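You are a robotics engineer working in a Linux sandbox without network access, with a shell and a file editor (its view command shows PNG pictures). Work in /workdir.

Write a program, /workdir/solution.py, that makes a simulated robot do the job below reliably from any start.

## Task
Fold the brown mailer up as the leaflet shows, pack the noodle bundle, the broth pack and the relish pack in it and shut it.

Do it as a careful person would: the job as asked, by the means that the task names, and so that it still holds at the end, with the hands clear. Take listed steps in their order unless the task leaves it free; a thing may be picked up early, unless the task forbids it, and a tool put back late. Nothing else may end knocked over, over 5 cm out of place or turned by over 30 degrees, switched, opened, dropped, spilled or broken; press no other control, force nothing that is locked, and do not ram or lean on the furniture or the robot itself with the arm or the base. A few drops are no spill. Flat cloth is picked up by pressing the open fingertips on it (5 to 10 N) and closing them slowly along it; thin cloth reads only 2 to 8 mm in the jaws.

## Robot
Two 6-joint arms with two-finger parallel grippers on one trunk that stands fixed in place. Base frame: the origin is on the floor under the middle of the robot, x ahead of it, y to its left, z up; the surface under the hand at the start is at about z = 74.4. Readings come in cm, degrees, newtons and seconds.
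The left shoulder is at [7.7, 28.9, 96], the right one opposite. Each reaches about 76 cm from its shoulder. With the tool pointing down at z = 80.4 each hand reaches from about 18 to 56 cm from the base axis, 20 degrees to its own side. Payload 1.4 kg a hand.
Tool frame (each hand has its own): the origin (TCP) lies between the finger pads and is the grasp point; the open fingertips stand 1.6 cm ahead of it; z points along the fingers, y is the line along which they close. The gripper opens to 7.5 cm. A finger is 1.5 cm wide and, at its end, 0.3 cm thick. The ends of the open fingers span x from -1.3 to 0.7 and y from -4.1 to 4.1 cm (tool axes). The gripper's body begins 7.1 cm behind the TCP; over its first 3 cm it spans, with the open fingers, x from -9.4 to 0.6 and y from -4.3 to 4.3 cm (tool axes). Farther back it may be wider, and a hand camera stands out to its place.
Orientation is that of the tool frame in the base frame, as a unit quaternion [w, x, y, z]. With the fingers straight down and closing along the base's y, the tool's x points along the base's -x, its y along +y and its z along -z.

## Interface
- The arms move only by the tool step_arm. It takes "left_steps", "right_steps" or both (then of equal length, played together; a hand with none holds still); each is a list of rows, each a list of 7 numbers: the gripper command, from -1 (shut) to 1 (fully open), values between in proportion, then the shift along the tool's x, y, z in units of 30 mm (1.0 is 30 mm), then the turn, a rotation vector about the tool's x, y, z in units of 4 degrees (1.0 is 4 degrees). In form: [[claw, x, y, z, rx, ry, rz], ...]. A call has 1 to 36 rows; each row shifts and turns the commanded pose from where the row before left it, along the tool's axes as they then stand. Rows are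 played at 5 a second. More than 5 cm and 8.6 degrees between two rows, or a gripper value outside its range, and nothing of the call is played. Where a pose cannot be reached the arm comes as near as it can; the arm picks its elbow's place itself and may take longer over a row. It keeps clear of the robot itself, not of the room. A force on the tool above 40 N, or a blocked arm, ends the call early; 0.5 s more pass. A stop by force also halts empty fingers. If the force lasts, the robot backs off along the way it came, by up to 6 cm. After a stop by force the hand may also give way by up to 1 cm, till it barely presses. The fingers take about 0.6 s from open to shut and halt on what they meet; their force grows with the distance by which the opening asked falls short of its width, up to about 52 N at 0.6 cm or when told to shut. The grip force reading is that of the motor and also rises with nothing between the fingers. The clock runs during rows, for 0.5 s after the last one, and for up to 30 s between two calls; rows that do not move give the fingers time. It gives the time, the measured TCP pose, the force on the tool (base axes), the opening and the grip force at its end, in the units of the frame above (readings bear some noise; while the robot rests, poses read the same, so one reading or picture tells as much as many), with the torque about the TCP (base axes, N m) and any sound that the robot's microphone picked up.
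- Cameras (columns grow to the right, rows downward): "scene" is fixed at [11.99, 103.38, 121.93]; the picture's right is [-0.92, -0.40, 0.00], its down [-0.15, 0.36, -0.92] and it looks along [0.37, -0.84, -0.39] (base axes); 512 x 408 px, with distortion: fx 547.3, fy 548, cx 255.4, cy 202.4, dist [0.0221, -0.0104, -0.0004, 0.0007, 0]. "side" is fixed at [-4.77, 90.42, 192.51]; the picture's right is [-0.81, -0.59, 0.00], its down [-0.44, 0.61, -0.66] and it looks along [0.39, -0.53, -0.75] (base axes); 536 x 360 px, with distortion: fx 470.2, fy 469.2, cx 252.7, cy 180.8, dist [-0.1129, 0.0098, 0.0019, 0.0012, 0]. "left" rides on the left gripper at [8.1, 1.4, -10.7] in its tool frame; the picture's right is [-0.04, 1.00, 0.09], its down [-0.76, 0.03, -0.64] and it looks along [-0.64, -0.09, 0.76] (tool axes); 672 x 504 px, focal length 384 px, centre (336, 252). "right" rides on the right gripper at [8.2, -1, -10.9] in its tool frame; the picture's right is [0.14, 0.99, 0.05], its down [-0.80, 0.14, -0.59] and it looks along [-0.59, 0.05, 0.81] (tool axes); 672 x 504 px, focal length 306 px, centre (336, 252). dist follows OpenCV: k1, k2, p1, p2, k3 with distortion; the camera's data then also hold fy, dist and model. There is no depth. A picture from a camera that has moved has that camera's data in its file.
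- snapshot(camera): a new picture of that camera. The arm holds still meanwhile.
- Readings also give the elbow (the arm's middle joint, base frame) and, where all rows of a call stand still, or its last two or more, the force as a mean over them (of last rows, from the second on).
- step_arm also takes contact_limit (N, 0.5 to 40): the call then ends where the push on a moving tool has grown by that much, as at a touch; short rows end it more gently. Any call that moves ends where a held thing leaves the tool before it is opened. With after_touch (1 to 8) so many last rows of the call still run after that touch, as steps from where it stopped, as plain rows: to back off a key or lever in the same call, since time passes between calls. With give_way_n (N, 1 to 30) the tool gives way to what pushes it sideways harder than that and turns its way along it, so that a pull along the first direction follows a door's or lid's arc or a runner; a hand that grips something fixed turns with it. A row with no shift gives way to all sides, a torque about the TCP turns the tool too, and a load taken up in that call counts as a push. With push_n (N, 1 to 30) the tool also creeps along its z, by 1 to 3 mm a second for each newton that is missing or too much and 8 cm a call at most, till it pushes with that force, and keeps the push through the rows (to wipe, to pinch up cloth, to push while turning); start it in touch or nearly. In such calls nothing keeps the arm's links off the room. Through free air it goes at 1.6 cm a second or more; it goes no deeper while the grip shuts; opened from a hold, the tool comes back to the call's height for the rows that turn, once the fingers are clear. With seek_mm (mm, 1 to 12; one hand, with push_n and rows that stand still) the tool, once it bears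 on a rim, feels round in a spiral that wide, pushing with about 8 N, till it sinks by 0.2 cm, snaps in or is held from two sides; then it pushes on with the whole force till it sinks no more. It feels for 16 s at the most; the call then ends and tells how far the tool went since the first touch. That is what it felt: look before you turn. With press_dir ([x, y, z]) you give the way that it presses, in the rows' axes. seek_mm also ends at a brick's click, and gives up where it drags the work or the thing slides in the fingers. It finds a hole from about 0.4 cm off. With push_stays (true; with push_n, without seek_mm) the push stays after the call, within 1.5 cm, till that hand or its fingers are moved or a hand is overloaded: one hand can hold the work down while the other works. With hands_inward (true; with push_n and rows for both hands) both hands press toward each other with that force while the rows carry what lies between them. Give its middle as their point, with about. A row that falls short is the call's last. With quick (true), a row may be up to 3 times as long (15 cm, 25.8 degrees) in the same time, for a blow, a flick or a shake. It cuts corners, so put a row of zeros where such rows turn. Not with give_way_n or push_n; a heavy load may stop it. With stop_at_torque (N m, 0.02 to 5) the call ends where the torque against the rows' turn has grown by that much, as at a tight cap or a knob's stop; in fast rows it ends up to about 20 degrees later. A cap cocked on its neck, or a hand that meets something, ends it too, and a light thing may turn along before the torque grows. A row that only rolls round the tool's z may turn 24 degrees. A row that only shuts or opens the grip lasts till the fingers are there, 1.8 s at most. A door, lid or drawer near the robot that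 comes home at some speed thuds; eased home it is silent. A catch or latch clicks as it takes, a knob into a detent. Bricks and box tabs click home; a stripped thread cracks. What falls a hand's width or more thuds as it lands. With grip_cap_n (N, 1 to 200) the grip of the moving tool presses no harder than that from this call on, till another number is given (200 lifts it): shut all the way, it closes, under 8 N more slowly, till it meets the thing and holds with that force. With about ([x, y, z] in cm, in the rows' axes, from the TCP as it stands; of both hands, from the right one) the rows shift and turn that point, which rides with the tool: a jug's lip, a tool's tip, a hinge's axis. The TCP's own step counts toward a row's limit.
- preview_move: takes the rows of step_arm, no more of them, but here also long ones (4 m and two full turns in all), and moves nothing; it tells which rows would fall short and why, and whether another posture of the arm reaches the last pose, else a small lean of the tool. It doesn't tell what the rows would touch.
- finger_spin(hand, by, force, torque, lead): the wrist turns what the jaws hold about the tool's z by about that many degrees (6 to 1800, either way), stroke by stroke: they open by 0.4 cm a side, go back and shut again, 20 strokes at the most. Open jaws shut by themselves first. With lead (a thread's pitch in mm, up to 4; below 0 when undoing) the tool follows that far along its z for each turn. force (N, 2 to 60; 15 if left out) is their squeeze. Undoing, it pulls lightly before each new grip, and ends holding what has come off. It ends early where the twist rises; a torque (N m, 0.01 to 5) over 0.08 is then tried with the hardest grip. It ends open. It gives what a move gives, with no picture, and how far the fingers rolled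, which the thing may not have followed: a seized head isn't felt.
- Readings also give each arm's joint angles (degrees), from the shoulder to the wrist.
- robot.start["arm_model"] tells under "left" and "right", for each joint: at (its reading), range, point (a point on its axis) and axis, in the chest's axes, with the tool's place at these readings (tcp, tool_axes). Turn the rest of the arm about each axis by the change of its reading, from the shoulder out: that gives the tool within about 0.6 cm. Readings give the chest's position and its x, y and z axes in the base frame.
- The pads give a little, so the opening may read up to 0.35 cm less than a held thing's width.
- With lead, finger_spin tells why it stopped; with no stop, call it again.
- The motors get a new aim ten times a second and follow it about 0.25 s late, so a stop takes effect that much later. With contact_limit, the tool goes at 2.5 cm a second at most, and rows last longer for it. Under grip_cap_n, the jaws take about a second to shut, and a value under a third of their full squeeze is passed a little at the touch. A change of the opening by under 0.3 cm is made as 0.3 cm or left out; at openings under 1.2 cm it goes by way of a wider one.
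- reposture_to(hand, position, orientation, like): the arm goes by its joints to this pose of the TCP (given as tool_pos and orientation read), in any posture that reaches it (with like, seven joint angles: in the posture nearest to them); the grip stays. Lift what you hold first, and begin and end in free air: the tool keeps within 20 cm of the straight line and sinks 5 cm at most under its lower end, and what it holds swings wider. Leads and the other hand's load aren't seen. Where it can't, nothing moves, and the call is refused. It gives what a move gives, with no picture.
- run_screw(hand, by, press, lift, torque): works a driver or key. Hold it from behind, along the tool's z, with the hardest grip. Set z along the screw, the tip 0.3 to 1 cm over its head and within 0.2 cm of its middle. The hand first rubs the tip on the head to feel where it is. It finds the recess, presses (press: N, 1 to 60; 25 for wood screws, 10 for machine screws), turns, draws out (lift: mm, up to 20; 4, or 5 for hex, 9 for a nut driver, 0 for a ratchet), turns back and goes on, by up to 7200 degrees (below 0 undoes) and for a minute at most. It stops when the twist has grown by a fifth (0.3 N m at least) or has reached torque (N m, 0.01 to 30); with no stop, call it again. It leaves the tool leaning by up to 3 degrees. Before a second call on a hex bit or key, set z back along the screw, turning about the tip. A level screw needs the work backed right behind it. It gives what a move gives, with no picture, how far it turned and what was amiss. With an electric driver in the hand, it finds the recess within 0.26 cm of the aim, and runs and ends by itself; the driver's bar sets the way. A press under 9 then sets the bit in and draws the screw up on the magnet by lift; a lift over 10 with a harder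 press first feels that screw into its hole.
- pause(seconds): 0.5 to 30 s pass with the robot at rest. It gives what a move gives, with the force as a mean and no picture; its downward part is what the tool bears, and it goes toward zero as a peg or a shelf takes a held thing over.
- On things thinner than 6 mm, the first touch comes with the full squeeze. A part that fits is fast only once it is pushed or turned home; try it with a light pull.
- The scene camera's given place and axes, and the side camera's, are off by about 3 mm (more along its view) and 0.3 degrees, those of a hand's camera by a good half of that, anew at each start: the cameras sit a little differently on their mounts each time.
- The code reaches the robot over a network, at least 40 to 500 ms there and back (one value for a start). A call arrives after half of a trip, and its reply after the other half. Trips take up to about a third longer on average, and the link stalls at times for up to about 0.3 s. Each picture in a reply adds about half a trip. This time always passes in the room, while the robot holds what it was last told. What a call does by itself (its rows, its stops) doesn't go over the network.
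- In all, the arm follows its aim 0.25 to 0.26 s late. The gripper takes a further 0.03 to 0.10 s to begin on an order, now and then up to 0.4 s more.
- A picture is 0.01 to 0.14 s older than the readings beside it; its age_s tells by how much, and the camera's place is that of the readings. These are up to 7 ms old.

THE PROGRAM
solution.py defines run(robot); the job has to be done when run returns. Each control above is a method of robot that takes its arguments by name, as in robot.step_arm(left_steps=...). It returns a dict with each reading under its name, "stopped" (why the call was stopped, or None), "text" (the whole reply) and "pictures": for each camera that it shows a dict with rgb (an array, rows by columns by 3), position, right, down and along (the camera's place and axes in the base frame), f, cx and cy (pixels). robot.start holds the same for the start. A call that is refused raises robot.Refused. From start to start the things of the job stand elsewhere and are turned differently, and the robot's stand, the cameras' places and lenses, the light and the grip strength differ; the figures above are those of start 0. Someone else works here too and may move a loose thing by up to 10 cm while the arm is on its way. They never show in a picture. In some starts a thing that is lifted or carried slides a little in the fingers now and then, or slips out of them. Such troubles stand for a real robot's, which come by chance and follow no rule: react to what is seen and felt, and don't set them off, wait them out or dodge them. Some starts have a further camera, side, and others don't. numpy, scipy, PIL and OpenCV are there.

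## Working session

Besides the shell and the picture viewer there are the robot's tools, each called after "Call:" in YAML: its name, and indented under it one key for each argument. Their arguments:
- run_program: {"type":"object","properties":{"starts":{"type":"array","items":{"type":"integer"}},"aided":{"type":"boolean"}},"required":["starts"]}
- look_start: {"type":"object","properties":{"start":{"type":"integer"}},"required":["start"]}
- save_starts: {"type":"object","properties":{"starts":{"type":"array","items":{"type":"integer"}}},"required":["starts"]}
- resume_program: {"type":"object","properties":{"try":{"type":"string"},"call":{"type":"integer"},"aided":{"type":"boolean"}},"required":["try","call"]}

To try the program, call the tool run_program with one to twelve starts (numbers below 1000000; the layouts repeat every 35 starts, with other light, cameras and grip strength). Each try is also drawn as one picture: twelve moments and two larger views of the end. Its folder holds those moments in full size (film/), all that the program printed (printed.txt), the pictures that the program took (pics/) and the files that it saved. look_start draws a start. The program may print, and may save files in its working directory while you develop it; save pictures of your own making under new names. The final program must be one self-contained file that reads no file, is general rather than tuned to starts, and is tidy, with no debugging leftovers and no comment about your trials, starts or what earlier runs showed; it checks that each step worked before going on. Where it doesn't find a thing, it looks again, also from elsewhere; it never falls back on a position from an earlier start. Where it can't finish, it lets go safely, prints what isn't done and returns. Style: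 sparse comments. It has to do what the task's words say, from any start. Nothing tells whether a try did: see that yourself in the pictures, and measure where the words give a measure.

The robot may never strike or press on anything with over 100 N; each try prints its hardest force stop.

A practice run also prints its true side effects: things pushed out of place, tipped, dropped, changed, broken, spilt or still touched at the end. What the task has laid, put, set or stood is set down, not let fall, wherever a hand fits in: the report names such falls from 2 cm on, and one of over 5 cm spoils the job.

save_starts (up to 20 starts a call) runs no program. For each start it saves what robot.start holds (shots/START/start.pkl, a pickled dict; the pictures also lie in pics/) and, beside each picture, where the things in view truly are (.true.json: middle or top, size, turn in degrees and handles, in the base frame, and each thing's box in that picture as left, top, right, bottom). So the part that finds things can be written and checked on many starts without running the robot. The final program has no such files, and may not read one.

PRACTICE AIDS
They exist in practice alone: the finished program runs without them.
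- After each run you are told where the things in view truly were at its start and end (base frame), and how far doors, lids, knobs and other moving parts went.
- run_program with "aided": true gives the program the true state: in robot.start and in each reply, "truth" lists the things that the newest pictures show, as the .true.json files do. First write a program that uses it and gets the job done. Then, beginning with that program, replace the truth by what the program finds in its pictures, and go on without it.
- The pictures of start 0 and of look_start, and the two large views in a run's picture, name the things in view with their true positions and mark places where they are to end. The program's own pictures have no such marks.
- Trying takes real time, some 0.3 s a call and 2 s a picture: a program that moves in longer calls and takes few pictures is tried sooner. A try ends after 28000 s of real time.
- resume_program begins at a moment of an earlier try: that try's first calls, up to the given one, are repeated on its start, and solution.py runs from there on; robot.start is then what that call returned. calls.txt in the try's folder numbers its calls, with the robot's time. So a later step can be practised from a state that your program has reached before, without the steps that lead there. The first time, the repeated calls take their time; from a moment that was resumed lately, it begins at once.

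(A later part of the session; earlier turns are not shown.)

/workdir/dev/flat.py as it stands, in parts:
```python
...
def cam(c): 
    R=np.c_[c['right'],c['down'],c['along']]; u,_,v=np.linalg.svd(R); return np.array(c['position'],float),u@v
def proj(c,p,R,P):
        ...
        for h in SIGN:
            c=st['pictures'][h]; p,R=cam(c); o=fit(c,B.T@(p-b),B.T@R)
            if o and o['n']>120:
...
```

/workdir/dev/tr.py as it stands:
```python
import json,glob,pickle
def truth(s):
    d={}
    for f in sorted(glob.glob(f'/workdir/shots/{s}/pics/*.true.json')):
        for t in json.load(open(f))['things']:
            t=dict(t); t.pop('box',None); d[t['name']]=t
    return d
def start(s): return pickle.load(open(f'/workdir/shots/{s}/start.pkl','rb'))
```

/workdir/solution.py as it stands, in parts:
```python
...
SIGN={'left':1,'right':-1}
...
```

```bash
cd /workdir/dev; cat > core.py <<'E'
import cv2
import numpy as np
from scipy.optimize import least_squares
from scipy.spatial.transform import Rotation as Rot

UP = np.array([0.0, 0.0, 1.0])


class Failed(Exception):
    pass


# ---------------------------------------------------------------- geometry

def unit(v):
    v = np.asarray(v, float)
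    return v / np.linalg.norm(v)


def sin(deg):
    return np.sin(np.radians(deg))


def cos(deg):
    return np.cos(np.radians(deg))


def wrap(deg):
    return (deg + 180) % 360 - 180


def pose(p=(0, 0, 0), R=None):
    T = np.eye(4)
    T[:3, 3] = p
    if R is not None:
        T[:3, :3] = R
    return T


def turn(rotvec, about=(0, 0, 0)):
    R = cv2.Rodrigues(np.radians(np.asarray(rotvec, float)))[0]
    return pose(about - R @ about, R)


def rotvec(R):
    return Rot.from_matrix(R[:3, :3]).as_rotvec(degrees=True)


def inv(T):
    return pose(-T[:3, :3].T @ T[:3, 3], T[:3, :3].T)


def apply(T, points):
    return np.asarray(points, float) @ T[:3, :3].T + T[:3, 3]


def heading(T):
    return np.degrees(np.arctan2(T[1, 0], T[0, 0]))


def flat_pose(x, y, z, yaw):
    return pose((x, y, z)) @ turn(yaw * UP)


def tool(p, z, x):
    z = unit(z)
    x = unit(x - z * (z @ x))
    return pose(p, np.c_[x, np.cross(z, x), z])


def blend(A, B, t):
    T = A @ turn(t * rotvec(inv(A) @ B))
    T[:3, 3] = (1 - t) * A[:3, 3] + t * B[:3, 3]
    return T


def gap(A, B):
    return np.linalg.norm(A[:3, 3] - B[:3, 3]), np.linalg.norm(rotvec(inv(A) @ B))


# ---------------------------------------------------------------- arms

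TIP = pose((0, 0, 1.6))
LIMITS = np.array([[-148, 173], [-88, 118], [16, 175], [-88, 88], [2, 178], [-118, 118]], float)
UPPER_ARM, FOREARM, ELBOW_BEND, WRIST = 26.4, 25.22, 13.76, 7.4
WRIST_TO_TIP = np.array([4.39, 0.0, 18.23])


class Arm:
    """Kinematics of one arm. All poses are those of the point between the fingertips."""

    def __init__(self, name, side):
        self.name, self.side = name, side
        self.root = np.array([6.0, 30.0 * side, 96.0])
        self.set_errors(np.zeros(14))

    def set_errors(self, e):
        self.errors = e
        self.mount = pose(e[6:9]) @ turn([e[12], e[13], 0], self.root)
        self.tool_shift = pose(e[9:12])

    def forward(self, q):
        a = -self.side * q[0]
        out, across = np.array([cos(a), sin(a), 0]), np.array([-sin(a), cos(a), 0])
        u, f, d, x0 = (sin(t) * out + cos(t) * UP for t in
                       (q[1], q[1] + q[2] - ELBOW_BEND, sum(q[1:4]), sum(q[1:4]) + 90))
        b, r = self.side * (q[4] - 90), -self.side * q[5]
        z, y0 = cos(b) * d + sin(b) * across, cos(b) * across - sin(b) * d
        R = np.array([cos(r) * x0 + sin(r) * y0, cos(r) * y0 - sin(r) * x0, z]).T
        return pose(self.root + 2 * out + UPPER_ARM * u + FOREARM * f + WRIST * d + R @ WRIST_TO_TIP, R)

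    def inverse(self, T):
        x, z = T[:3, 0], T[:3, 2]
        w = apply(T, -WRIST_TO_TIP) - self.root
        a = np.arctan2(w[1], w[0])
        out, across = np.array([np.cos(a), np.sin(a), 0]), np.array([-np.sin(a), np.cos(a), 0])
        pitch = np.arctan2(z @ out, z[2]) % (2 * np.pi)
        u, v = w @ out - WRIST * np.sin(pitch) - 2, w[2] - WRIST * np.cos(pitch)
        c = (u * u + v * v - UPPER_ARM ** 2 - FOREARM ** 2) / (2 * UPPER_ARM * FOREARM)
        bend = np.arccos(max(c, -1)) if c < 1 else 1 - c
        q2 = np.arctan2(u, v) - np.arctan2(FOREARM * np.sin(bend), UPPER_ARM + FOREARM * np.cos(bend))
        q3 = bend + np.radians(ELBOW_BEND)
        q5 = np.pi / 2 + self.side * np.arcsin(np.clip(z @ across, -1, 1))
        x0 = np.cos(pitch) * out - np.sin(pitch) * UP
        q6 = self.side * np.arctan2(x0 @ T[:3, 1], x0 @ x)
        return np.degrees([-self.side * a, q2, q3, pitch - q2 - q3, q5, q6])

    def true_pose(self, q):
        return self.mount @ self.forward(q + self.errors[:6]) @ self.tool_shift

    def joints_for(self, T):
        return self.inverse(inv(self.mount) @ T @ inv(self.tool_shift)) - self.errors[:6]

    def margin(self, T):
        q = self.joints_for(T)
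        return min((q - LIMITS[:, 0]).min(), (LIMITS[:, 1] - q).min())

    def read(self, reply):
        w, x, y, z = reply[self.name + "_orientation"]
        self.reading = pose(reply[self.name + "_tool_pos"], Rot.from_quat([x, y, z, w]).as_matrix()) @ TIP
        self.q = self.inverse(self.reading)
        self.force = np.array(reply[self.name + "_ft_force"], float)
        self.width = reply[self.name + "_grip_width"]

    @property
    def now(self):
        return self.true_pose(self.q)

    @property
    def aim(self):
        return self.true_pose(self.q_aim)


class Motion:
    def __init__(self, robot):
        self.robot = robot
        self.left, self.right = self.arms = Arm("left", 1), Arm("right", -1)
        self.heard = ""
        self.take(robot.start)
        for arm in self.arms:
            arm.q_aim, arm.opening = arm.q, arm.width

    def take(self, reply):
        self.reply = reply
        for arm in self.arms:
            arm.read(reply)

    def play(self, tracks):
        """Plays, for each arm, a list of (joint angles, opening)."""
        n = max(map(len, tracks.values()))
        for first in range(0, n, 36):
            steps = {}
            for arm, track in tracks.items():
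                rows = steps[arm.name + "_steps"] = []
                for i in range(first, min(n, first + 36)):
                    q, arm.opening = track[min(i, len(track) - 1)]
                    D = TIP @ inv(arm.forward(arm.q_aim)) @ arm.forward(q) @ inv(TIP)
                    rows.append([float(v) for v in (arm.opening / 3.75 - 1, *D[:3, 3] / 3, *rotvec(D) / 4)])
                    arm.q_aim = q
            self.take(self.robot.step_arm(**steps))

    def line(self, arm, poses, speed=2.0, opening=None):
        opening = arm.opening if opening is None else opening
        track, A = [], arm.aim
        for B in poses:
            d, a = gap(A, B)
            n = int(max(d / speed, a / min(7, 4 * speed)) - 1e-6) + 1
            for i in range(1, n + 1):
                T = blend(A, B, i / n)
                if arm.margin(T) < 0:
                    raise Failed(f"the {arm.name} hand cannot reach {T[:3, 3].round(1)} {arm.joints_for(T).round()}")
                track.append((arm.joints_for(T), opening))
            A = B
        return track

    def sweep(self, arm, T, opening=None):
        opening = arm.opening if opening is None else opening
        if arm.margin(T) < 0:
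            raise Failed(f"the {arm.name} hand cannot reach {T[:3, 3].round(1)} {arm.joints_for(T).round()}")
        q0, q1 = arm.q_aim, arm.joints_for(T)
        probes = [arm.forward(q) for q in np.linspace(q0, q1, 9)]
        n = int(8 * max(max(d / 3.5, a / 7.5) for d, a in map(gap, probes, probes[1:]))) + 1
        return [(q, opening) for q in np.linspace(q0, q1, n + 1)[1:]]

    def move(self, arm, *poses, speed=2.0, opening=None):
        self.play({arm: self.line(arm, poses, speed, opening)})

    def swing(self, arm, T, opening=None):
        self.play({arm: self.sweep(arm, T, opening)})

    def grip(self, arm, opening):
        self.play({arm: [(arm.q_aim, opening)] * 3})
E
cat > aid.py <<'E'

import pickle, sys, os
sys.path.insert(0,'/workdir/dev')
np.set_printoptions(precision=2,suppress=True,linewidth=200)
SHORT={'front wall':'F','back wall':'B','left front ear':'LFe','right front ear':'RFe','left back ear':'LBe','right back ear':'RBe','left outer wall':'Lo','left wall top':'Lt','left inner wall':'Li','right outer wall':'Ro','right wall top':'Rt','right inner wall':'Ri','lid':'lid','tuck flap':'tuck','left lid wing':'Lw','right lid wing':'Rw'}
def tdict(r): return {t['name']:t for t in r.get('truth',[])}
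def tangles(r):
    d=tdict(r); return {v:d['brown mailer '+k]['now'] for k,v in SHORT.items() if 'brown mailer '+k in d}
def tbox(r):
    d=tdict(r); m=d['brown mailer']; yaw=m['yaw']; c=np.array(m['centre'],float)
    A=[0j];B=[complex(*c[:2])]
    for k,v in {'left outer wall':-10.33,'right outer wall':10.33,'front wall':-5.9j,'back wall':5.93j}.items():
        if 'brown mailer '+k in d: A.append(v);B.append(complex(*d['brown mailer '+k]['pivot'][:2]))
    A=np.array(A);B=np.array(B)
    if len(A)>3:
        yaw+=np.clip(wrap(np.degrees(np.angle(((B-B.mean())*np.conj(A-A.mean())).sum()))-yaw),-.5,.5)
    if not m['tilt']: c[2]=(c[2]+sum(m['foot_top_z']))/3
    return flat_pose(c[0],c[1],c[2]-.15,yaw)
KNOWN=('clock','left_','right_','chest','left joints allow','right joints allow')
def note(m,tag,*arms,B=None):
    r=m.reply; s=f"{tag} t{r['clock']:.0f}"
    if 'truth' in r and 'brown mailer' in tdict(r):
        b=tdict(r)['brown mailer']; s+=f" box{b['centre']}{b['yaw']:.0f}/{b['tilt']} ".replace(', ',',')+' '.join(f'{k}{v:.0f}' for k,v in tangles(r).items() if abs(v)>=.5)
        if B is None: B=tbox(r)
    for a in arms:
        s+=f" |{a.name[0]} {(inv(B)@a.now)[:3,3]} d{B[:3,:3].T@(a.aim-a.now)[:3,3]} F{(B[:3,:3].T@a.force).round(1)}"
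    extra=[l for l in r['text'].split('\n') if not l.startswith(KNOWN)]
    print(' '.join(s.split()),*extra)
E
python3 - <<'E'
import sys; sys.argv=['x']
exec(open('err2.py').read())
import core
C={}
for (s,h),O in D.items():
    a=core.Arm(h,SIGN[h])
    def res(x):
        a.set_errors(x); E=[]
        for o in O:
            T=a.true_pose(o['q']); U=core.pose(o['t'],o['T'])@core.TIP
            E.append(np.r_[(T-U)[:3,3]*10,core.rotvec(T@core.inv(U))*4])
        return np.r_[np.ravel(E),x*.1]
    f=least_squares(res,np.zeros(14),loss='soft_l1'); C[s,h]=f.x; print(np.median(np.abs(f.fun)), abs(a.inverse(a.forward(O[3]['q']))-O[3]['q']).max())
pickle.dump(C,open('cal.pkl','wb'))
E
cat > e1.py <<'E'
def run(robot):
    m=Motion(robot); L,R=m.arms; C=pickle.load(open('/workdir/dev/cal.pkl','rb'))
    for a in m.arms: a.set_errors(C[4,a.name])
    B=tbox(robot.start)
    hold=lambda z: B@tool([7,3.5,z],[-.25,0,-1],[1,-.2,0])
    m.swing(R,hold(4),0)
    for z in (1,.3,-.3,-1,-2): m.move(R,hold(z),speed=.5); note(m,f'hold{z}',R)
    f=lambda y,z: B@tool([-6,y,z],[.1,.45,-1],[-1,0,0])
    m.swing(L,f(-14,4),0)
    for y,z in ((-14,.5),(-14,-.3),(-12.5,-.3),(-11.5,-.3),(-10.5,-.3),(-10.5,.5),(-10.5,1.5),(-10,2.5)): m.move(L,f(y,z),speed=.5); note(m,'sc',L)
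    m.move(L,f(-14,2.5),speed=.5); note(m,'rel',L)
    m.move(L,f(-14,-.2),f(-10.5,-.2),speed=.5); note(m,'under',L)
    arc=lambda a,r=4.3: f(-5.9-r*cos(a),r*sin(a))
    a0=0
    for a in (45,70,90,110,130,150):
        m.move(L,*[arc(t) for t in np.arange(a0,a+1,5)],speed=1); note(m,f'to{a}',L)
        a0=max(5,a-70)
        m.move(L,*[arc(t) for t in np.arange(a,a0-1,-5)],speed=1); note(m,f'back{a0}')
    m.take(robot.pause(seconds=5)); note(m,'5s')
    m.take(robot.pause(seconds=20)); note(m,'20s')
    m.move(R,hold(4)); note(m,'up',R)
E
cat > mk.sh <<'E'
#!/bin/bash
cd /workdir/dev; cat "$@" > ../solution.py
E
chmod +x mk.sh; ./mk.sh core.py aid.py e1.py
```

```text
0.5144202054774285 3.552713678800501e-15
0.4469245117540579 4.263256414560601e-14
0.44246777996045905 2.842170943040401e-14
0.3324422571466705 1.4210854715202004e-14
0.5356878643865493 2.4868995751603507e-14
0.33921514406522923 1.4210854715202004e-14
```

Call:
run_program:
  starts: [4]
  aided: true

```text
start 4: the program ran to its end; ended at 102 s after 32 calls; force stops 0; side effects: none; picture: runs/009_start4/film.png
truly, at the start (base frame, cm): brown mailer middle [36.4, 11.8, 73.8], turned -81.0 degrees; noodle bundle middle [43.1, 45.4, 74.5], turned -146.0 degrees; brown mailer inside top [36.8, 11.8, 74.0], turned -81.0 degrees; broth pack middle [39.1, -29.0, 74.5], turned -28.0 degrees; relish pack middle [49.7, -12.4, 74.5], turned -91.0 degrees; brown mailer left outer wall middle [34.4, 25.1, 73.8], turned to -0.0 degrees (shut 90.0, open 0.0); brown mailer right front ear middle [29.6, -2.1, 73.8], turned to -0.0 degrees (shut 90.0, open 0.0); brown mailer right inner wall middle [39.6, -8.4, 73.8], turned to 0.0 degrees (shut 90.0, open 0.0); brown mailer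 right wall top middle [39.0, -5.0, 73.8], turned to 0.0 degrees (shut 90.0, open 0.0); brown mailer right outer wall middle [38.5, -1.6, 73.8], turned to -0.0 degrees (shut 90.0, open 0.0); brown mailer left front ear middle [25.7, 22.9, 73.8], turned to -0.0 degrees (shut 90.0, open 0.0); brown mailer left wall top middle [33.8, 28.6, 73.8], turned to 0.0 degrees (shut 90.0, open 0.0); brown mailer front wall middle [27.5, 10.4, 73.8], turned to 0.0 degrees (shut 90.0, open 0.0); brown mailer left back ear middle [43.3, 25.6, 73.8], turned to 0.0 degrees (shut 90.0, open 0.0); brown mailer back wall middle [45.4, 13.2, 73.8], turned to -0.0 degrees (shut 90.0, open 0.0); brown mailer left inner wall middle [33.3, 31.9, 73.8], turned to 0.0 degrees (shut 90.0, open 0.0)
truly, at the end (base frame, cm): brown mailer middle [36.5, 11.8, 73.8], turned -81.0 degrees; noodle bundle middle [43.1, 45.4, 74.5], turned -146.0 degrees; brown mailer inside top [36.8, 11.9, 74.0], turned -81.0 degrees; broth pack middle [39.1, -29.0, 74.5], turned -28.0 degrees; relish pack middle [49.7, -12.4, 74.5], turned -91.0 degrees; brown mailer right outer wall middle [38.5, -1.5, 73.8], turned to 0.0 degrees (shut 90.0, open 0.0); brown mailer right back ear middle [47.2, 0.7, 73.8], turned to 0.0 degrees (shut 90.0, open 0.0); brown mailer back wall middle [45.4, 13.2, 73.8], turned to 0.0 degrees (shut 90.0, open 0.0); brown mailer right wall top middle [39.1, -5.0, 73.8], turned to -0.0 degrees (shut 90.0, open 0.0); brown mailer right inner wall middle [39.6, -8.4, 73.8], turned to -0.0 degrees (shut 90.0, open 0.0); brown mailer right front ear middle [29.6, -2.1, 73.8], turned to 0.0 degrees (shut 90.0, open 0.0); brown mailer front wall middle [27.5, 10.4, 73.8], turned to -0.0 degrees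 (shut 90.0, open 0.0); brown mailer right lid wing middle [56.0, 3.2, 73.8], turned to 0.0 degrees (shut 90.0, open 0.0); brown mailer left outer wall middle [34.4, 25.1, 73.8], turned to -0.0 degrees (shut 90.0, open 0.0); brown mailer left wall top middle [33.8, 28.6, 73.8], turned to -0.0 degrees (shut 90.0, open 0.0); brown mailer lid middle [54.2, 14.6, 73.8], turned to -0.0 degrees (shut 90.0, open 0.0)
truly, parts that move: brown mailer left outer wall turns from 90 (shut) to 0 (open) degrees: -0 at the start, -0 to -0 on the way, -0 at the end; brown mailer right front ear turns from 90 (shut) to 0 (open) degrees: -0 at the start, -0 to -0 on the way, 0 at the end; brown mailer right inner wall turns from 90 (shut) to 0 (open) degrees: 0 at the start, 0 to 0 on the way, -0 at the end; brown mailer right wall top turns from 90 (shut) to 0 (open) degrees: 0 at the start, 0 to 0 on the way, -0 at the end; brown mailer right outer wall turns from 90 (shut) to 0 (open) degrees: -0 at the start, -0 to -0 on the way, 0 at the end; brown mailer left front ear turns from 90 (shut) to 0 (open) degrees: -0 at the start, -0 to -0 on the way, -0 at the end; brown mailer left wall top turns from 90 (shut) to 0 (open) degrees: 0 at the start, 0 to 0 on the way, -0 at the end; brown mailer front wall turns from 90 (shut) to 0 (open) degrees: 0 at the start, 0 to 0 on the way, -0 at the end
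hold1 t5 box[36.4,11.8,73.8]-81/0 |r [7.11 3.69 1.38] d[-0.11 -0.19 -0.38] F[ 1.8 -3.3 0.4]
hold0.3 t6 box[36.4,11.8,73.8]-81/0 |r [7.02 3.64 0.68] d[-0.02 -0.14 -0.38] F[ 1.7 -1.4 1.1]
hold-0.3 t7 box[36.4,11.8,73.8]-81/0 |r [6.99 3.62 0.27] d[ 0.01 -0.12 -0.57] F[ 1.2 -0.1 1.4]
hold-1 t9 box[36.4,11.8,73.8]-81/0 |r [6.99 3.62 0.24] d[ 0.01 -0.12 -1.24] F[ 0.1 -0.7 1.9]
hold-2 t10 box[36.4,11.8,73.8]-81/0 |r [7.01 3.65 0.16] d[-0.01 -0.15 -2.16] F[ 2.2 -1.9 7.2]
sc t14 box[36.4,11.8,73.8]-81/0 |l [-4.66 -2.29 14.67] d[ -1.34 -11.71 -14.17] F[ 0.3 -0.1 0.4]
sc t15 box[36.4,11.8,73.8]-81/0 |l [-4.28 -2.35 13.93] d[ -1.72 -11.65 -14.23] F[-0. -0.8 1.1]
sc t16 box[36.4,11.8,73.8]-81/0 |l [-5.53 -2.12 13.13] d[ -0.47 -10.38 -13.43] F[ 1. 0.5 -0.6]
sc t17 box[36.4,11.8,73.8]-81/0 |l [-6.52 -1.87 12.62] d[ 0.52 -9.63 -12.92] F[ 0.1 -0.9 1.2]
sc t18 box[36.4,11.8,73.8]-81/0 |l [-7.42 -1.66 12.29] d[ 1.42 -8.84 -12.59] F[ 1.4 -0.4 -0.2]
sc t20 box[36.4,11.8,73.8]-81/0 |l [-7.95 -1.69 12.74] d[ 1.95 -8.81 -12.24] F[-0.5 0.1 0.6]
sc t21 box[36.4,11.8,73.8]-81/0 |l [-8.29 -1.59 13.71] d[ 2.33 -8.93 -12.21] F[ 0.9 -0.1 0.1]
sc t22 box[36.4,11.8,73.8]-81/0 |l [-9.04 -1.44 14.41] d[ 3.08 -8.58 -11.91] F[-0.3 -0.1 -1. ]
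rel t24 box[36.4,11.8,73.8]-81/0 |l [-5.6 -2.24 16.36] d[ -0.35 -11.78 -13.86] F[-1.3 0.2 -0.5]
under t28 box[36.4,11.8,73.8]-81/0 |l [-7.47 -1.64 12.39] d[ 1.51 -8.88 -12.59] F[ 0.9 1. -0.1]
to45 t31 box[36.4,11.8,73.8]-81/0 |l [-10.16 -1.09 14.64] d[ 4.2 -7.87 -11.59] F[ 1. 1.7 -0.9]
back5 t33 box[36.4,11.8,73.8]-81/0
to70 t37 box[36.4,11.8,73.8]-81/0 |l [-11.8 -0.59 15.11] d[ 5.83 -6.8 -11.07] F[-0.7 1. -0.3]
back5 t40 box[36.4,11.8,73.8]-81/0
to90 t45 box[36.4,11.8,73.8]-81/0 |l [-13.32 -0.4 14.85] d[ 7.34 -5.52 -10.55] F[0.3 0.7 0.5]
back20 t49 box[36.4,11.8,73.8]-81/0
to110 t53 box[36.4,11.8,73.8]-81/0 |l [-14.42 0.16 14.38] d[ 8.44 -4.61 -10.34] F[-0.3 0.8 0.1]
back40 t57 box[36.4,11.8,73.8]-81/0
to130 t62 box[36.4,11.8,73.8]-81/0 |l [-15.37 0.42 13.22] d[ 9.38 -3.58 -9.93] F[0.3 0.1 1.4]
back60 t65 box[36.4,11.8,73.8]-81/0
to150 t70 box[36.4,11.8,73.8]-81/0 |l [-15.88 0.45 11.69] d[ 9.89 -2.64 -9.54] F[-0.3 0. 0.8]
back80 t74 box[36.4,11.8,73.8]-81/0
5s t79 box[36.4,11.8,73.8]-81/0
20s t100 box[36.5,11.8,73.8]-81/0
up t102 box[36.5,11.8,73.8]-81/0 |r [7.2 3.38 3.73] d[-0.23 0.04 0.27] F[-1.9 1. 0.6]
```

```bash
cd /workdir/dev; cat >> aid.py <<'E'
_take=Motion.take
def take(self,r):
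    _take(self,r)
    extra=[l for l in r['text'].split('\n') if not l.startswith(KNOWN)]
    if extra or r['stopped']: print('  !!',r['clock'],r['stopped'],extra)
    if any('row' in e for e in extra) and not os.environ.get('GO_ON'): raise SystemExit
Motion.take=take
E
sed -i "s/    print(' '.join(s.split()),\*extra)/    print(' '.join(s.split()))/" aid.py
./mk.sh core.py aid.py e1.py; ls ../runs/009_start4/film; python3 -c "
import cv2; print(cv2.imread('../runs/009_start4/film.png').shape,cv2.imread('../runs/009_start4/film/00_0s.png').shape)"
```

```text
00_0s.png
01_5s.png
02_11s.png
03_25s.png
04_31s.png
05_37s.png
06_45s.png
07_53s.png
08_61s.png
09_79s.png
10_100s.png
11_102s.png
(1000, 1280, 3) (400, 640, 3)
```

View /workdir/runs/009_start4/film.png

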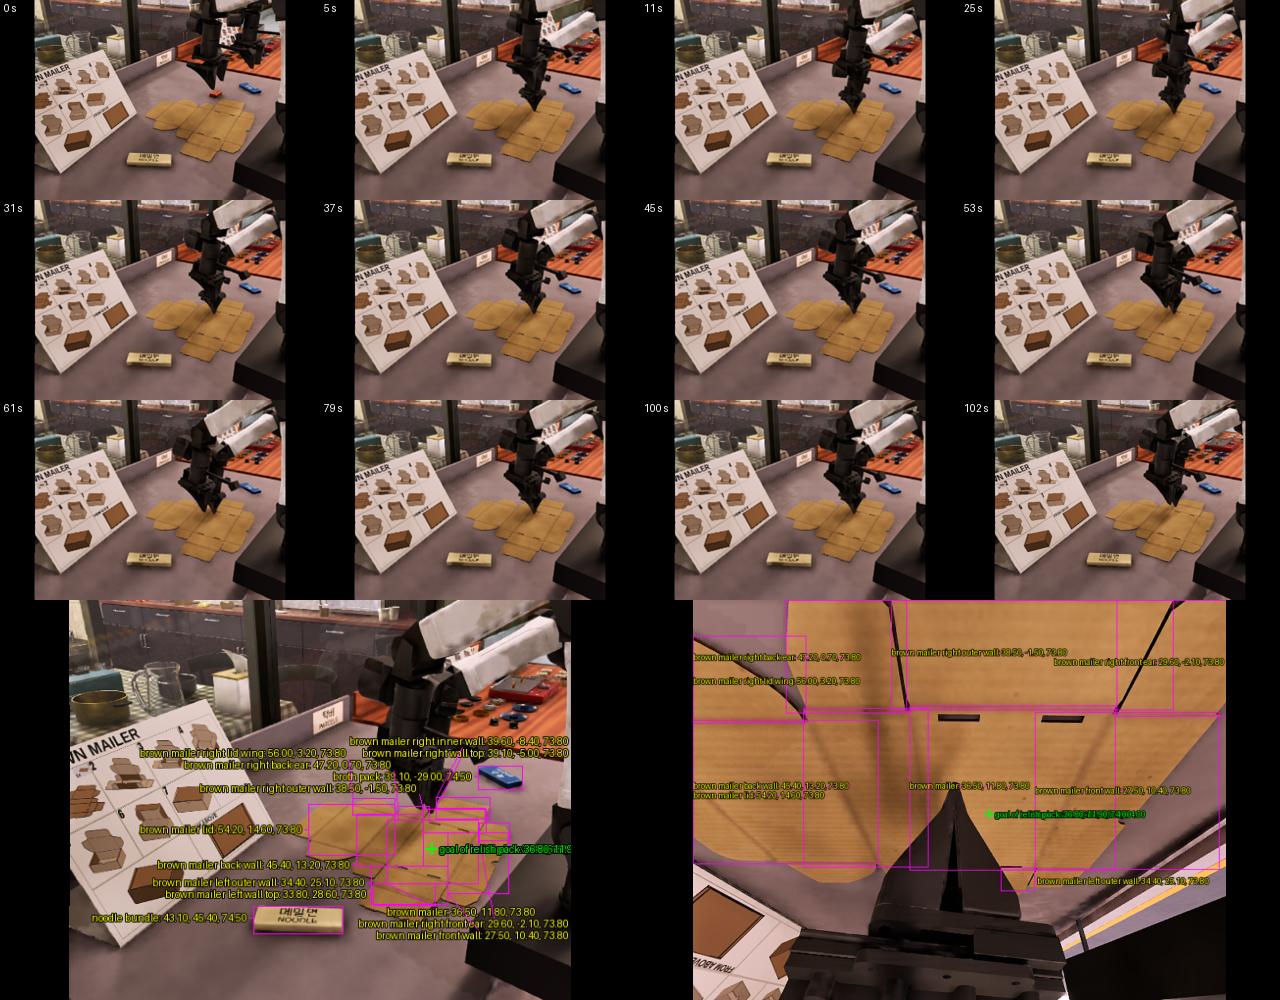

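Call:
run_program:
  starts: [4]
  aided: true

```text
start 4: the program ran to its end; ended at 12 s after 7 calls; force stops 0; side effects: kit box is still touched; picture: runs/010_start4/film.png
truly, at the start (base frame, cm): brown mailer middle [36.4, 11.8, 73.8], turned -81.0 degrees; noodle bundle middle [43.1, 45.4, 74.5], turned -146.0 degrees; brown mailer inside top [36.8, 11.8, 74.0], turned -81.0 degrees; broth pack middle [39.1, -29.0, 74.5], turned -28.0 degrees; relish pack middle [49.7, -12.4, 74.5], turned -91.0 degrees; brown mailer left outer wall middle [34.4, 25.1, 73.8], turned to -0.0 degrees (shut 90.0, open 0.0); brown mailer right front ear middle [29.6, -2.1, 73.8], turned to -0.0 degrees (shut 90.0, open 0.0); brown mailer right inner wall middle [39.6, -8.4, 73.8], turned to 0.0 degrees (shut 90.0, open 0.0); brown mailer right wall top middle [39.0, -5.0, 73.8], turned to 0.0 degrees (shut 90.0, open 0.0); brown mailer right outer wall middle [38.5, -1.6, 73.8], turned to -0.0 degrees (shut 90.0, open 0.0); brown mailer left front ear middle [25.7, 22.9, 73.8], turned to -0.0 degrees (shut 90.0, open 0.0); brown mailer left wall top middle [33.8, 28.6, 73.8], turned to 0.0 degrees (shut 90.0, open 0.0); brown mailer front wall middle [27.5, 10.4, 73.8], turned to 0.0 degrees (shut 90.0, open 0.0); brown mailer left back ear middle [43.3, 25.6, 73.8], turned to 0.0 degrees (shut 90.0, open 0.0); brown mailer back wall middle [45.4, 13.2, 73.8], turned to -0.0 degrees (shut 90.0, open 0.0); brown mailer left inner wall middle [33.3, 31.9, 73.8], turned to 0.0 degrees (shut 90.0, open 0.0)
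truly, at the end (base frame, cm): brown mailer middle [36.4, 11.8, 73.8], turned -81.0 degrees; noodle bundle middle [43.1, 45.4, 74.5], turned -146.0 degrees; brown mailer inside top [36.8, 11.8, 74.0], turned -81.0 degrees; broth pack middle [39.1, -29.0, 74.5], turned -28.0 degrees; relish pack middle [49.7, -12.4, 74.5], turned -91.0 degrees; brown mailer right outer wall middle [38.5, -1.6, 73.8], turned to 0.0 degrees (shut 90.0, open 0.0); brown mailer right back ear middle [47.2, 0.7, 73.8], turned to 0.0 degrees (shut 90.0, open 0.0); brown mailer back wall middle [45.4, 13.2, 73.8], turned to 0.0 degrees (shut 90.0, open 0.0); brown mailer right wall top middle [39.0, -5.0, 73.8], turned to -0.0 degrees (shut 90.0, open 0.0); brown mailer right inner wall middle [39.6, -8.4, 73.8], turned to -0.0 degrees (shut 90.0, open 0.0); brown mailer right front ear middle [29.6, -2.1, 73.8], turned to 0.0 degrees (shut 90.0, open 0.0); brown mailer front wall middle [27.5, 10.4, 73.8], turned to -0.0 degrees (shut 90.0, open 0.0); brown mailer right lid wing middle [56.0, 3.1, 73.8], turned to 0.0 degrees (shut 90.0, open 0.0); brown mailer lid middle [54.2, 14.5, 73.8], turned to 0.0 degrees (shut 90.0, open 0.0); brown mailer left outer wall middle [34.4, 25.1, 73.8], turned to 0.0 degrees (shut 90.0, open 0.0); brown mailer left back ear middle [43.3, 25.6, 73.8], turned to 0.0 degrees (shut 90.0, open 0.0)
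truly, parts that move: brown mailer left outer wall turns from 90 (shut) to 0 (open) degrees: -0 at the start, -0 to -0 on the way, 0 at the end; brown mailer right front ear turns from 90 (shut) to 0 (open) degrees: -0 at the start, -0 to -0 on the way, 0 at the end; brown mailer right inner wall turns from 90 (shut) to 0 (open) degrees: 0 at the start, 0 to 0 on the way, -0 at the end; brown mailer right wall top turns from 90 (shut) to 0 (open) degrees: 0 at the start, 0 to 0 on the way, -0 at the end; brown mailer right outer wall turns from 90 (shut) to 0 (open) degrees: -0 at the start, -0 to -0 on the way, 0 at the end; brown mailer left front ear turns from 90 (shut) to 0 (open) degrees: -0 at the start, -0 to -0 on the way, -0 at the end; brown mailer left wall top turns from 90 (shut) to 0 (open) degrees: 0 at the start, 0 to 0 on the way, 0 at the end; brown mailer front wall turns from 90 (shut) to 0 (open) degrees: 0 at the start, 0 to 0 on the way, -0 at the end
hold1 t5 box[36.4,11.8,73.8]-81/0 |r [7.03 3.68 1.48] d[-0.03 -0.18 -0.48] F[ 1.1 -0.9 -0.2]
hold0.3 t6 box[36.4,11.8,73.8]-81/0 |r [7.08 3.69 0.69] d[-0.08 -0.19 -0.39] F[0.2 0.3 0.7]
hold-0.3 t7 box[36.4,11.8,73.8]-81/0 |r [7.07 3.72 0.28] d[-0.07 -0.22 -0.58] F[ 0.7 -0.3 1.4]
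hold-1 t9 box[36.4,11.8,73.8]-81/0 |r [7.06 3.72 0.25] d[-0.06 -0.22 -1.25] F[ 1.1 -0.9 2.4]
hold-2 t10 box[36.4,11.8,73.8]-81/0 |r [7. 3.64 0.16] d[-0. -0.14 -2.16] F[ 2.2 -1.4 6.5]
  !! 11.4 None ['left hand out of reach, approached as far as the arm can: row 2 (row 2: the arm would meet the other arm; short by 1.3 cm and 4.0 degrees)']
```

```bash
cd /workdir/dev; python3 - <<'E'
s=open('e1.py').read()
s=s.replace("    hold=lambda","""    park=lambda a: tool([32,30*a.side,90],[0,0,-1],[-1,0,0])
    m.play({a:m.sweep(a,park(a),0) for a in m.arms})
    rng=np.random.default_rng(0); log=[]
    while len(log)<220:
        c=np.array([rng.uniform(25,45),0,80]); steps={}; Q={}
        g=rng.choice([-1,-1,1])
        for a in m.arms:
            az=rng.uniform(20,250)*a.side; T=tool(c+[rng.uniform(-9,9),0,rng.uniform(-4,8)],np.r_[rng.uniform(-.7,.7,2),-1],np.array([cos(az),sin(az),0]))
            P=[pose([0,y*a.side,0])@T for y in np.linspace(14,0,29)]
            if min(a.margin(p) for p in P)<5: break
            q=[a.joints_for(p) for p in P]; q=list(np.linspace(a.q_aim,q[0],8))+q[1:]; Q[a.name]=q[1:]
            D=[TIP@inv(a.forward(u))@a.forward(v)@inv(TIP) for u,v in zip(q,q[1:])]
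            steps[a.name+'_steps']=[[float(v) for v in (g,*d[:3,3]/3,*rotvec(d)/4)] for d in D]
        else: log.append((Q,g,robot.preview_move(**steps)['text']))
    pickle.dump(log,open('log.pkl','wb'))
    hold=lambda""").replace("for z in (1,.3,-.3,-1,-2)","for z in (-2,-3)")
open('e1.py','w').write(s)
E
./mk.sh core.py aid.py e1.py
```

```text
(no output)
```

Call:
run_program:
  starts: [4]
  aided: true

```text
start 4: the program ran to its end; ended at 76 s after 225 calls; force stops 0; side effects: kit box is still touched; picture: runs/011_start4/film.png
truly, at the start (base frame, cm): brown mailer middle [36.4, 11.8, 73.8], turned -81.0 degrees; noodle bundle middle [43.1, 45.4, 74.5], turned -146.0 degrees; brown mailer inside top [36.8, 11.8, 74.0], turned -81.0 degrees; broth pack middle [39.1, -29.0, 74.5], turned -28.0 degrees; relish pack middle [49.7, -12.4, 74.5], turned -91.0 degrees; brown mailer left outer wall middle [34.4, 25.1, 73.8], turned to -0.0 degrees (shut 90.0, open 0.0); brown mailer right front ear middle [29.6, -2.1, 73.8], turned to -0.0 degrees (shut 90.0, open 0.0); brown mailer right inner wall middle [39.6, -8.4, 73.8], turned to 0.0 degrees (shut 90.0, open 0.0); brown mailer right wall top middle [39.0, -5.0, 73.8], turned to 0.0 degrees (shut 90.0, open 0.0); brown mailer right outer wall middle [38.5, -1.6, 73.8], turned to -0.0 degrees (shut 90.0, open 0.0); brown mailer left front ear middle [25.7, 22.9, 73.8], turned to -0.0 degrees (shut 90.0, open 0.0); brown mailer left wall top middle [33.8, 28.6, 73.8], turned to 0.0 degrees (shut 90.0, open 0.0); brown mailer front wall middle [27.5, 10.4, 73.8], turned to 0.0 degrees (shut 90.0, open 0.0); brown mailer left back ear middle [43.3, 25.6, 73.8], turned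 to 0.0 degrees (shut 90.0, open 0.0); brown mailer back wall middle [45.4, 13.2, 73.8], turned to -0.0 degrees (shut 90.0, open 0.0); brown mailer left inner wall middle [33.3, 31.9, 73.8], turned to 0.0 degrees (shut 90.0, open 0.0)
truly, at the end (base frame, cm): brown mailer middle [36.4, 11.8, 73.8], turned -81.0 degrees; noodle bundle middle [43.1, 45.4, 74.5], turned -146.0 degrees; brown mailer inside top [36.8, 11.8, 74.0], turned -81.0 degrees; broth pack middle [39.1, -29.0, 74.5], turned -28.0 degrees; relish pack middle [49.7, -12.4, 74.5], turned -91.0 degrees; brown mailer right outer wall middle [38.5, -1.6, 73.8], turned to 0.0 degrees (shut 90.0, open 0.0); brown mailer right back ear middle [47.2, 0.7, 73.8], turned to 0.0 degrees (shut 90.0, open 0.0); brown mailer front wall middle [27.5, 10.4, 73.8], turned to -0.0 degrees (shut 90.0, open 0.0); brown mailer back wall middle [45.4, 13.2, 73.8], turned to 0.0 degrees (shut 90.0, open 0.0); brown mailer left front ear middle [25.7, 22.9, 73.8], turned to -0.0 degrees (shut 90.0, open 0.0); brown mailer right wall top middle [39.0, -5.0, 73.8], turned to -0.0 degrees (shut 90.0, open 0.0); brown mailer right inner wall middle [39.6, -8.4, 73.8], turned to -0.0 degrees (shut 90.0, open 0.0); brown mailer right front ear middle [29.6, -2.1, 73.8], turned to 0.0 degrees (shut 90.0, open 0.0); brown mailer right lid wing middle [56.0, 3.1, 73.8], turned to 0.0 degrees (shut 90.0, open 0.0); brown mailer left outer wall middle [34.4, 25.1, 73.8], turned to 0.0 degrees (shut 90.0, open 0.0); brown mailer lid middle [54.2, 14.5, 73.8], turned to -0.0 degrees (shut 90.0, open 0.0)
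truly, parts that move: brown mailer left outer wall turns from 90 (shut) to 0 (open) degrees: -0 at the start, -0 to -0 on the way, 0 at the end; brown mailer right front ear turns from 90 (shut) to 0 (open) degrees: -0 at the start, -0 to -0 on the way, 0 at the end; brown mailer right inner wall turns from 90 (shut) to 0 (open) degrees: 0 at the start, 0 to 0 on the way, -0 at the end; brown mailer right wall top turns from 90 (shut) to 0 (open) degrees: 0 at the start, 0 to 0 on the way, -0 at the end; brown mailer right outer wall turns from 90 (shut) to 0 (open) degrees: -0 at the start, -0 to -0 on the way, 0 at the end; brown mailer left front ear turns from 90 (shut) to 0 (open) degrees: -0 at the start, -0 to -0 on the way, -0 at the end; brown mailer left wall top turns from 90 (shut) to 0 (open) degrees: 0 at the start, 0 to 0 on the way, -0 at the end; brown mailer front wall turns from 90 (shut) to 0 (open) degrees: 0 at the start, 0 to 0 on the way, -0 at the end
hold-2 t71 box[36.4,11.8,73.8]-81/0 |r [6.99 3.65 0.16] d[ 0. -0.14 -2.16] F[ 1.3 -2.8 5.7]
hold-3 t73 box[36.4,11.8,73.8]-81/0 |r [7. 3.66 0.11] d[-0. -0.15 -3.11] F[ 2.4 -3.1 9.9]
  !! 75.8 None ["left hand out of reach, approached as far as the arm can: row 12 (row 12: the arm would meet the robot's body; short by 0.7 cm and 3.0 degrees)"]
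```

```bash
cd /workdir/dev; cat > coll.py <<'E'
from core import *
import pickle,re,collections
from tr import start
np.set_printoptions(precision=2,suppress=True,linewidth=200)
log=pickle.load(open('../runs/011_start4/log.pkl','rb'))
print(collections.Counter(re.sub(r'[\d.]+','#',t)[:60] for Q,g,t in log).most_common(8))
def ray(c,u):
    K=np.array([[c['f'],0,c['cx']],[0,c['fy'],c['cy']],[0,0,1]]); x=cv2.undistortPoints(np.array([[u]],float),K,np.array(c['dist']))[0,0]
    return np.array(c['position']),unit(np.c_[c['right'],c['down'],c['along']]@[*x,1])
def tri(*obs):
    A=0;b=0
    for s,u in obs:
        p,d=ray(start(s)['pictures']['scene'],(u[0]*512/480,u[1]*408/380)); M=np.eye(3)-np.outer(d,d); A=A+M;b=b+M@p
    return np.linalg.solve(A,b)
print('top front left',tri((1,(843-480,246)),(4,(383,682-380)),(5,(762-480,677-380)),(6,(1235-960,675-380)),(9,(802-480,1050-760))))
print('bottom front left',tri((1,(839-480,277)),(4,(380,724-380)),(5,(762-480,713-380)),(6,(1235-960,714-380)),(9,(800-480,1086-760))))
E
python3 coll.py
cat > body.py <<'E'
from core import *
def capsules(a,q,w=0):
    az=-a.side*q[0]; out,ac=np.array([cos(az),sin(az),0]),np.array([-sin(az),cos(az),0])
    u,f,d,x0,fn=(sin(t)*out+cos(t)*UP for t in (q[1],q[1]+q[2]-ELBOW_BEND,sum(q[1:4]),sum(q[1:4])+90,q[1]+q[2]-90))
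    S=a.root+2*out; E=S+UPPER_ARM*u; J=E+FOREARM*f; W=J+WRIST*d; T=a.forward(q); t=lambda *p: apply(T,p)
    return dict(S=S,E=E,J=J,W=W,T=T,ac=ac,x0=x0,fn=fn,d=d)
E
cat > coll2.py <<'E'
from body import *
import pickle,re
np.set_printoptions(precision=2,suppress=True,linewidth=200)
log=pickle.load(open('../runs/011_start4/log.pkl','rb'))
A={'left':Arm('left',1),'right':Arm('right',-1)}
def spheres(a,q,w):
    c=capsules(a,q); T=c['T']; t=lambda *p: apply(T,p); out=[]
    def cap(n,p,q,r,k=4): out.extend((n,x,r) for x in np.linspace(p,q,k))
    cap('fore',c['E']+6*c['fn'],c['J'],3,10); cap('J',c['J']-2*c['ac'],c['J']+2*c['ac'],3.2,3); cap('W',c['W']-2*c['x0'],c['W']+2*c['x0'],3.2,3); cap('JW',c['W']+3*c['x0'],c['J']+2*c['x0'],2.2,3)
    cap('barrel',c['W'],t(-4.4,0,-10),3); 
    for y in (-3.3,0,3.3): cap('rail',t(-8.4,y,-7.7),t(-.4,y,-7.7),1.4)
    for s in (-1,1):
        cap('fin',t(0,s*w/2,-.4),t(-.3,s*(w/2+.9),-6),.6);cap('fin',t(0,s*w/2,-.4),t(-6,s*(w/2+.9),-5.5),.6); cap('slide',t(-8.4,s*(w/2+1),-6.3),t(-.4,s*(w/2+1),-6.3),1.2)
    cap('stalk',t(-2,0,-12.6),t(8,0,-12.6),.6,6); cap('cam',t(9,0,-13.3),t(9,0,-13.3),2,1)
    return [o[0] for o in out],np.array([o[1] for o in out]),np.array([o[2] for o in out])
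import collections
R=collections.defaultdict(list)
for Q,g,t in log:
    k=re.search(r'row (\d+): the arm would meet the other',t); first=re.search(r'row (\d+)',t)
    if not k or k.group(1)!=first.group(1): continue
    i=int(k.group(1))-1
    if i<8: continue
    (n,p,r),(n2,p2,r2)=[spheres(A[h],(Q[h][i]+Q[h][i-1])/2,0) for h in A]
    D=np.linalg.norm(p[:,None]-p2,axis=2)-r[:,None]-r2; a,b=np.unravel_index(D.argmin(),D.shape)
    R[tuple(sorted((n[a],n2[b])))].append(round(float(D.min()),1))
for k,v in sorted(R.items()): print(k,sorted(v))
E
python3 coll2.py
```

```text
[('every row is in reach', 153), ('left hand would fall short: row # (row #: the arm would meet', 36), ('right hand would fall short: row # (row #: the arm would mee', 12), ('left hand would fall short: row #, #, #, #, #, #, #, #, #, #', 9), ('right hand would fall short: row #, #, #, #, #, #, #, #, #, ', 6), ('left hand would fall short: row #, #, # (row #: the arm woul', 1), ('left hand would fall short: row #, # (row #: the arm would m', 1), ('right hand would fall short: row #, # (row #: the arm would ', 1)]
top front left [17.54 39.77 80.85]
bottom front left [17.35 39.56 73.18]
('J', 'J') [3.5, 4.4, 4.8]
('J', 'W') [2.3]
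('J', 'rail') [3.1]
('W', 'cam') [1.7, 2.4, 3.7]
('W', 'rail') [0.4, 1.2, 2.0, 3.9, 4.6, 4.6, 4.8, 5.0]
('barrel', 'cam') [-1.7, -1.7, -0.3]
('barrel', 'rail') [-3.6, 0.3, 2.6]
('cam', 'cam') [-0.7]
('cam', 'rail') [-1.2, 1.7]
('cam', 'slide') [-2.5]
('cam', 'stalk') [0.8]
('rail', 'rail') [-1.7, -1.7, -1.4, -1.2, -0.8, 1.2, 2.2, 3.2, 3.5, 3.8, 4.1, 4.3]
('rail', 'slide') [-1.9, -0.1, 4.1, 4.3]
('slide', 'slide') [-1.9]
```

```bash
cd /workdir/dev; cat >> coll2.py <<'E'
print()
n=0
mins=[]
for Q,g,t in log:
    def dist(i):
        (n,p,r),(n2,p2,r2)=[spheres(A[h],Q[h][i],0) for h in A]
        D=np.linalg.norm(p[:,None]-p2,axis=2)-r[:,None]-r2; a,b=np.unravel_index(D.argmin(),D.shape); return round(float(D.min()),1),n[a],n2[b]
    if t.startswith('every'): mins.append(dist(34)); continue
    n+=1
    if n<14: print(re.sub(r'(\d+, ){3,}','..',t)[:150].replace('would','').replace('\n','/'),dist(34))
print(sorted(mins)[:40])
E
python3 coll2.py | tail -15; python3 - <<'E'
from core import *
from tr import start
ims=[]
for s,n in ((5,'scene'),(7,'scene'),(3,'side')):
    c=start(s)['pictures'][n]; im=((c['rgb'][...,::-1]/255.)**.5*255).astype('uint8').copy()
    K=np.array([[c['f'],0,c['cx']],[0,c['fy'],c['cy']],[0,0,1]]); R=np.c_[c['right'],c['down'],c['along']]
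    for z in (89.3,85.3):
        P=np.array([[14,40,z],[14,-40,z],[-8,-40,z],[-8,40,z]])
        U=cv2.projectPoints((P-c['position'])@R,np.zeros(3),np.zeros(3),K,np.array(c['dist']))[0]; cv2.polylines(im,[U.astype(int)],True,(0,255,0))
    ims.append(im[-360:])
cv2.imwrite('/tmp/a.png',np.hstack(ims))
E
```

```text
right hand  fall short: row ..35 (row 7: the arm  meet the robot's body; short by 0.5 cm and 2.0 degrees; no clear posture reaches the last  (-1.6, 'cam', 'slide')
left hand  fall short: row 7, 8, 9 (row 7: the arm  meet the other arm; short by 1.2 cm and 5.0 degrees; another posture of the arm reaches  (-3.9, 'cam', 'barrel')
left hand  fall short: row 28 (row 28: the arm  meet the other arm; short by 0.4 cm and 0.0 degrees; another posture of the arm reaches the  (-3.4, 'barrel', 'rail')
left hand  fall short: row ..35 (row 7: the arm  meet the robot's body; short by 0.7 cm and 2.0 degrees; no clear posture reaches the last p (2.0, 'rail', 'fin')
right hand  fall short: row 8 (row 8: the arm  meet the other arm; short by 0.5 cm and 0.0 degrees; another posture of the arm reaches the l (0.8, 'rail', 'rail')
left hand  fall short: row 29 (row 29: the arm  meet the other arm; short by 0.5 cm and 0.0 degrees; another posture of the arm reaches the  (-1.1, 'stalk', 'cam')
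right hand  fall short: row ..28 (row 7: the arm  meet the robot's body; short by 1.3 cm and 8.0 degrees; no clear posture reaches the last  (-0.5, 'cam', 'barrel')
right hand  fall short: row 7 (row 7: the arm  meet the other arm; short by 0.6 cm and 2.0 degrees; another posture of the arm reaches the l (-3.6, 'fore', 'fore')
right hand  fall short: row ..35 (row 7: the arm  meet the robot's body; short by 1.1 cm and 2.0 degrees; no clear posture reaches the last  (0.0, 'rail', 'rail')
left hand  fall short: row 15 (row 15: the arm  meet the other arm; short by 0.4 cm and 0.0 degrees; another posture of the arm reaches the  (-1.4, 'slide', 'cam')
left hand  fall short: row 29 (row 29: the arm  meet the other arm; short by 0.4 cm and 0.0 degrees; another posture of the arm reaches the  (-1.9, 'barrel', 'rail')
left hand  fall short: row 7, 8 (row 7: the arm  meet the other arm; short by 1.9 cm and 8.0 degrees; another posture of the arm reaches the (-4.0, 'fore', 'fore')
left hand  fall short: row ..35 (row 7: the arm  meet the robot's body; short by 1.5 cm and 4.0 degrees; no clear posture reaches the last p (9.0, 'rail', 'fin')
[(-5.4, 'J', 'J'), (-5.2, 'W', 'barrel'), (-5.2, 'W', 'fore'), (-5.2, 'fore', 'J'), (-5.1, 'barrel', 'barrel'), (-5.0, 'W', 'W'), (-5.0, 'fore', 'J'), (-4.9, 'J', 'fore'), (-4.8, 'J', 'fore'), (-4.8, 'W', 'barrel'), (-4.7, 'barrel', 'W'), (-4.7, 'cam', 'W'), (-4.7, 'fore', 'fore'), (-4.6, 'J', 'J'), (-4.5, 'J', 'J'), (-4.5, 'J', 'W'), (-4.5, 'fore', 'fore'), (-4.4, 'J', 'W'), (-4.4, 'W', 'barrel'), (-4.4, 'fore', 'fore'), (-4.3, 'J', 'J'), (-4.3, 'J', 'barrel'), (-4.3, 'W', 'barrel'), (-4.2, 'barrel', 'W'), (-4.0, 'W', 'barrel'), (-4.0, 'W', 'rail'), (-3.9, 'W', 'rail'), (-3.9, 'fore', 'fore'), (-3.8, 'J', 'barrel'), (-3.8, 'J', 'fore'), (-3.8,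 'W', 'W'), (-3.8, 'barrel', 'rail'), (-3.6, 'rail', 'barrel'), (-3.5, 'fore', 'fore'), (-3.3, 'JW', 'J'), (-3.3, 'barrel', 'cam'), (-3.3, 'barrel', 'rail'), (-3.3, 'barrel', 'rail'), (-3.3, 'barrel', 'rail'), (-3.3, 'barrel', 'rail')]
```

View /tmp/a.png

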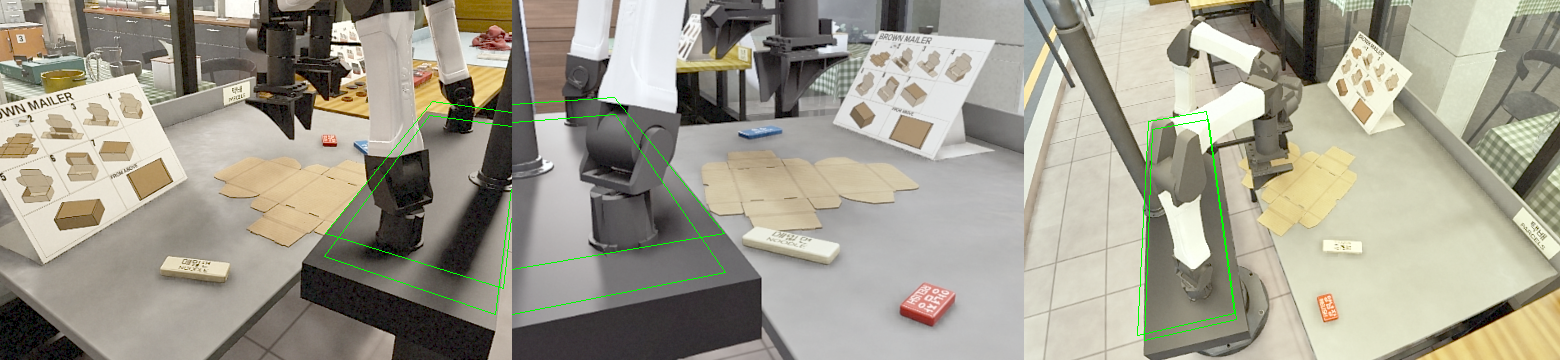

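```bash
cd /workdir/dev; python3 - <<'E'
s=open('e1.py').read()
i=s.index("    while len(log)<220"); j=s.index("    pickle.dump(log")
s=s[:i]+'''    def rnd(a,c):
        az=rng.uniform(20,250)*a.side; return tool(c,np.r_[rng.uniform(-.7,.7,2),-1],np.array([cos(az),sin(az),0]))
    def prev(P,kind):
        a=L
        if min(a.margin(p) for p in P)<5: return 0
        q=[a.joints_for(p) for p in P]; q=list(np.linspace(a.q_aim,q[0],5))+q[1:]
        D=[TIP@inv(a.forward(u))@a.forward(v)@inv(TIP) for u,v in zip(q,q[1:])]
        log.append((kind,q[1:],R.q_aim,robot.preview_move(left_steps=[[float(v) for v in (-1,*d[:3,3]/3,*rotvec(d)/4)] for d in D])['text'])); return 1
    n=0
    while n<40:
        T=rnd(L,[16,rng.uniform(0,15),rng.uniform(76,84)]); n+=prev([pose([x,0,0])@T for x in np.linspace(19,0,32)],'body')
    for k in range(12):
        while True:
            c=np.array([rng.uniform(36,45),0,82]); T=rnd(R,c)
            if R.margin(T)>10 and T[1,2]>-.2: break
        m.swing(R,T); n=0
        while n<14:
            T=rnd(L,c+[rng.uniform(-9,9),0,rng.uniform(-6,6)]); n+=prev([pose([0,y,0])@T for y in np.linspace(25,0,32)],'arm')
    m.swing(R,park(R))
'''+s[j:].replace('C[4','C[0')
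s=s.replace('C[4','C[0')
open('e1.py','w').write(s)
E
./mk.sh core.py aid.py e1.py
```

```text
(no output)
```

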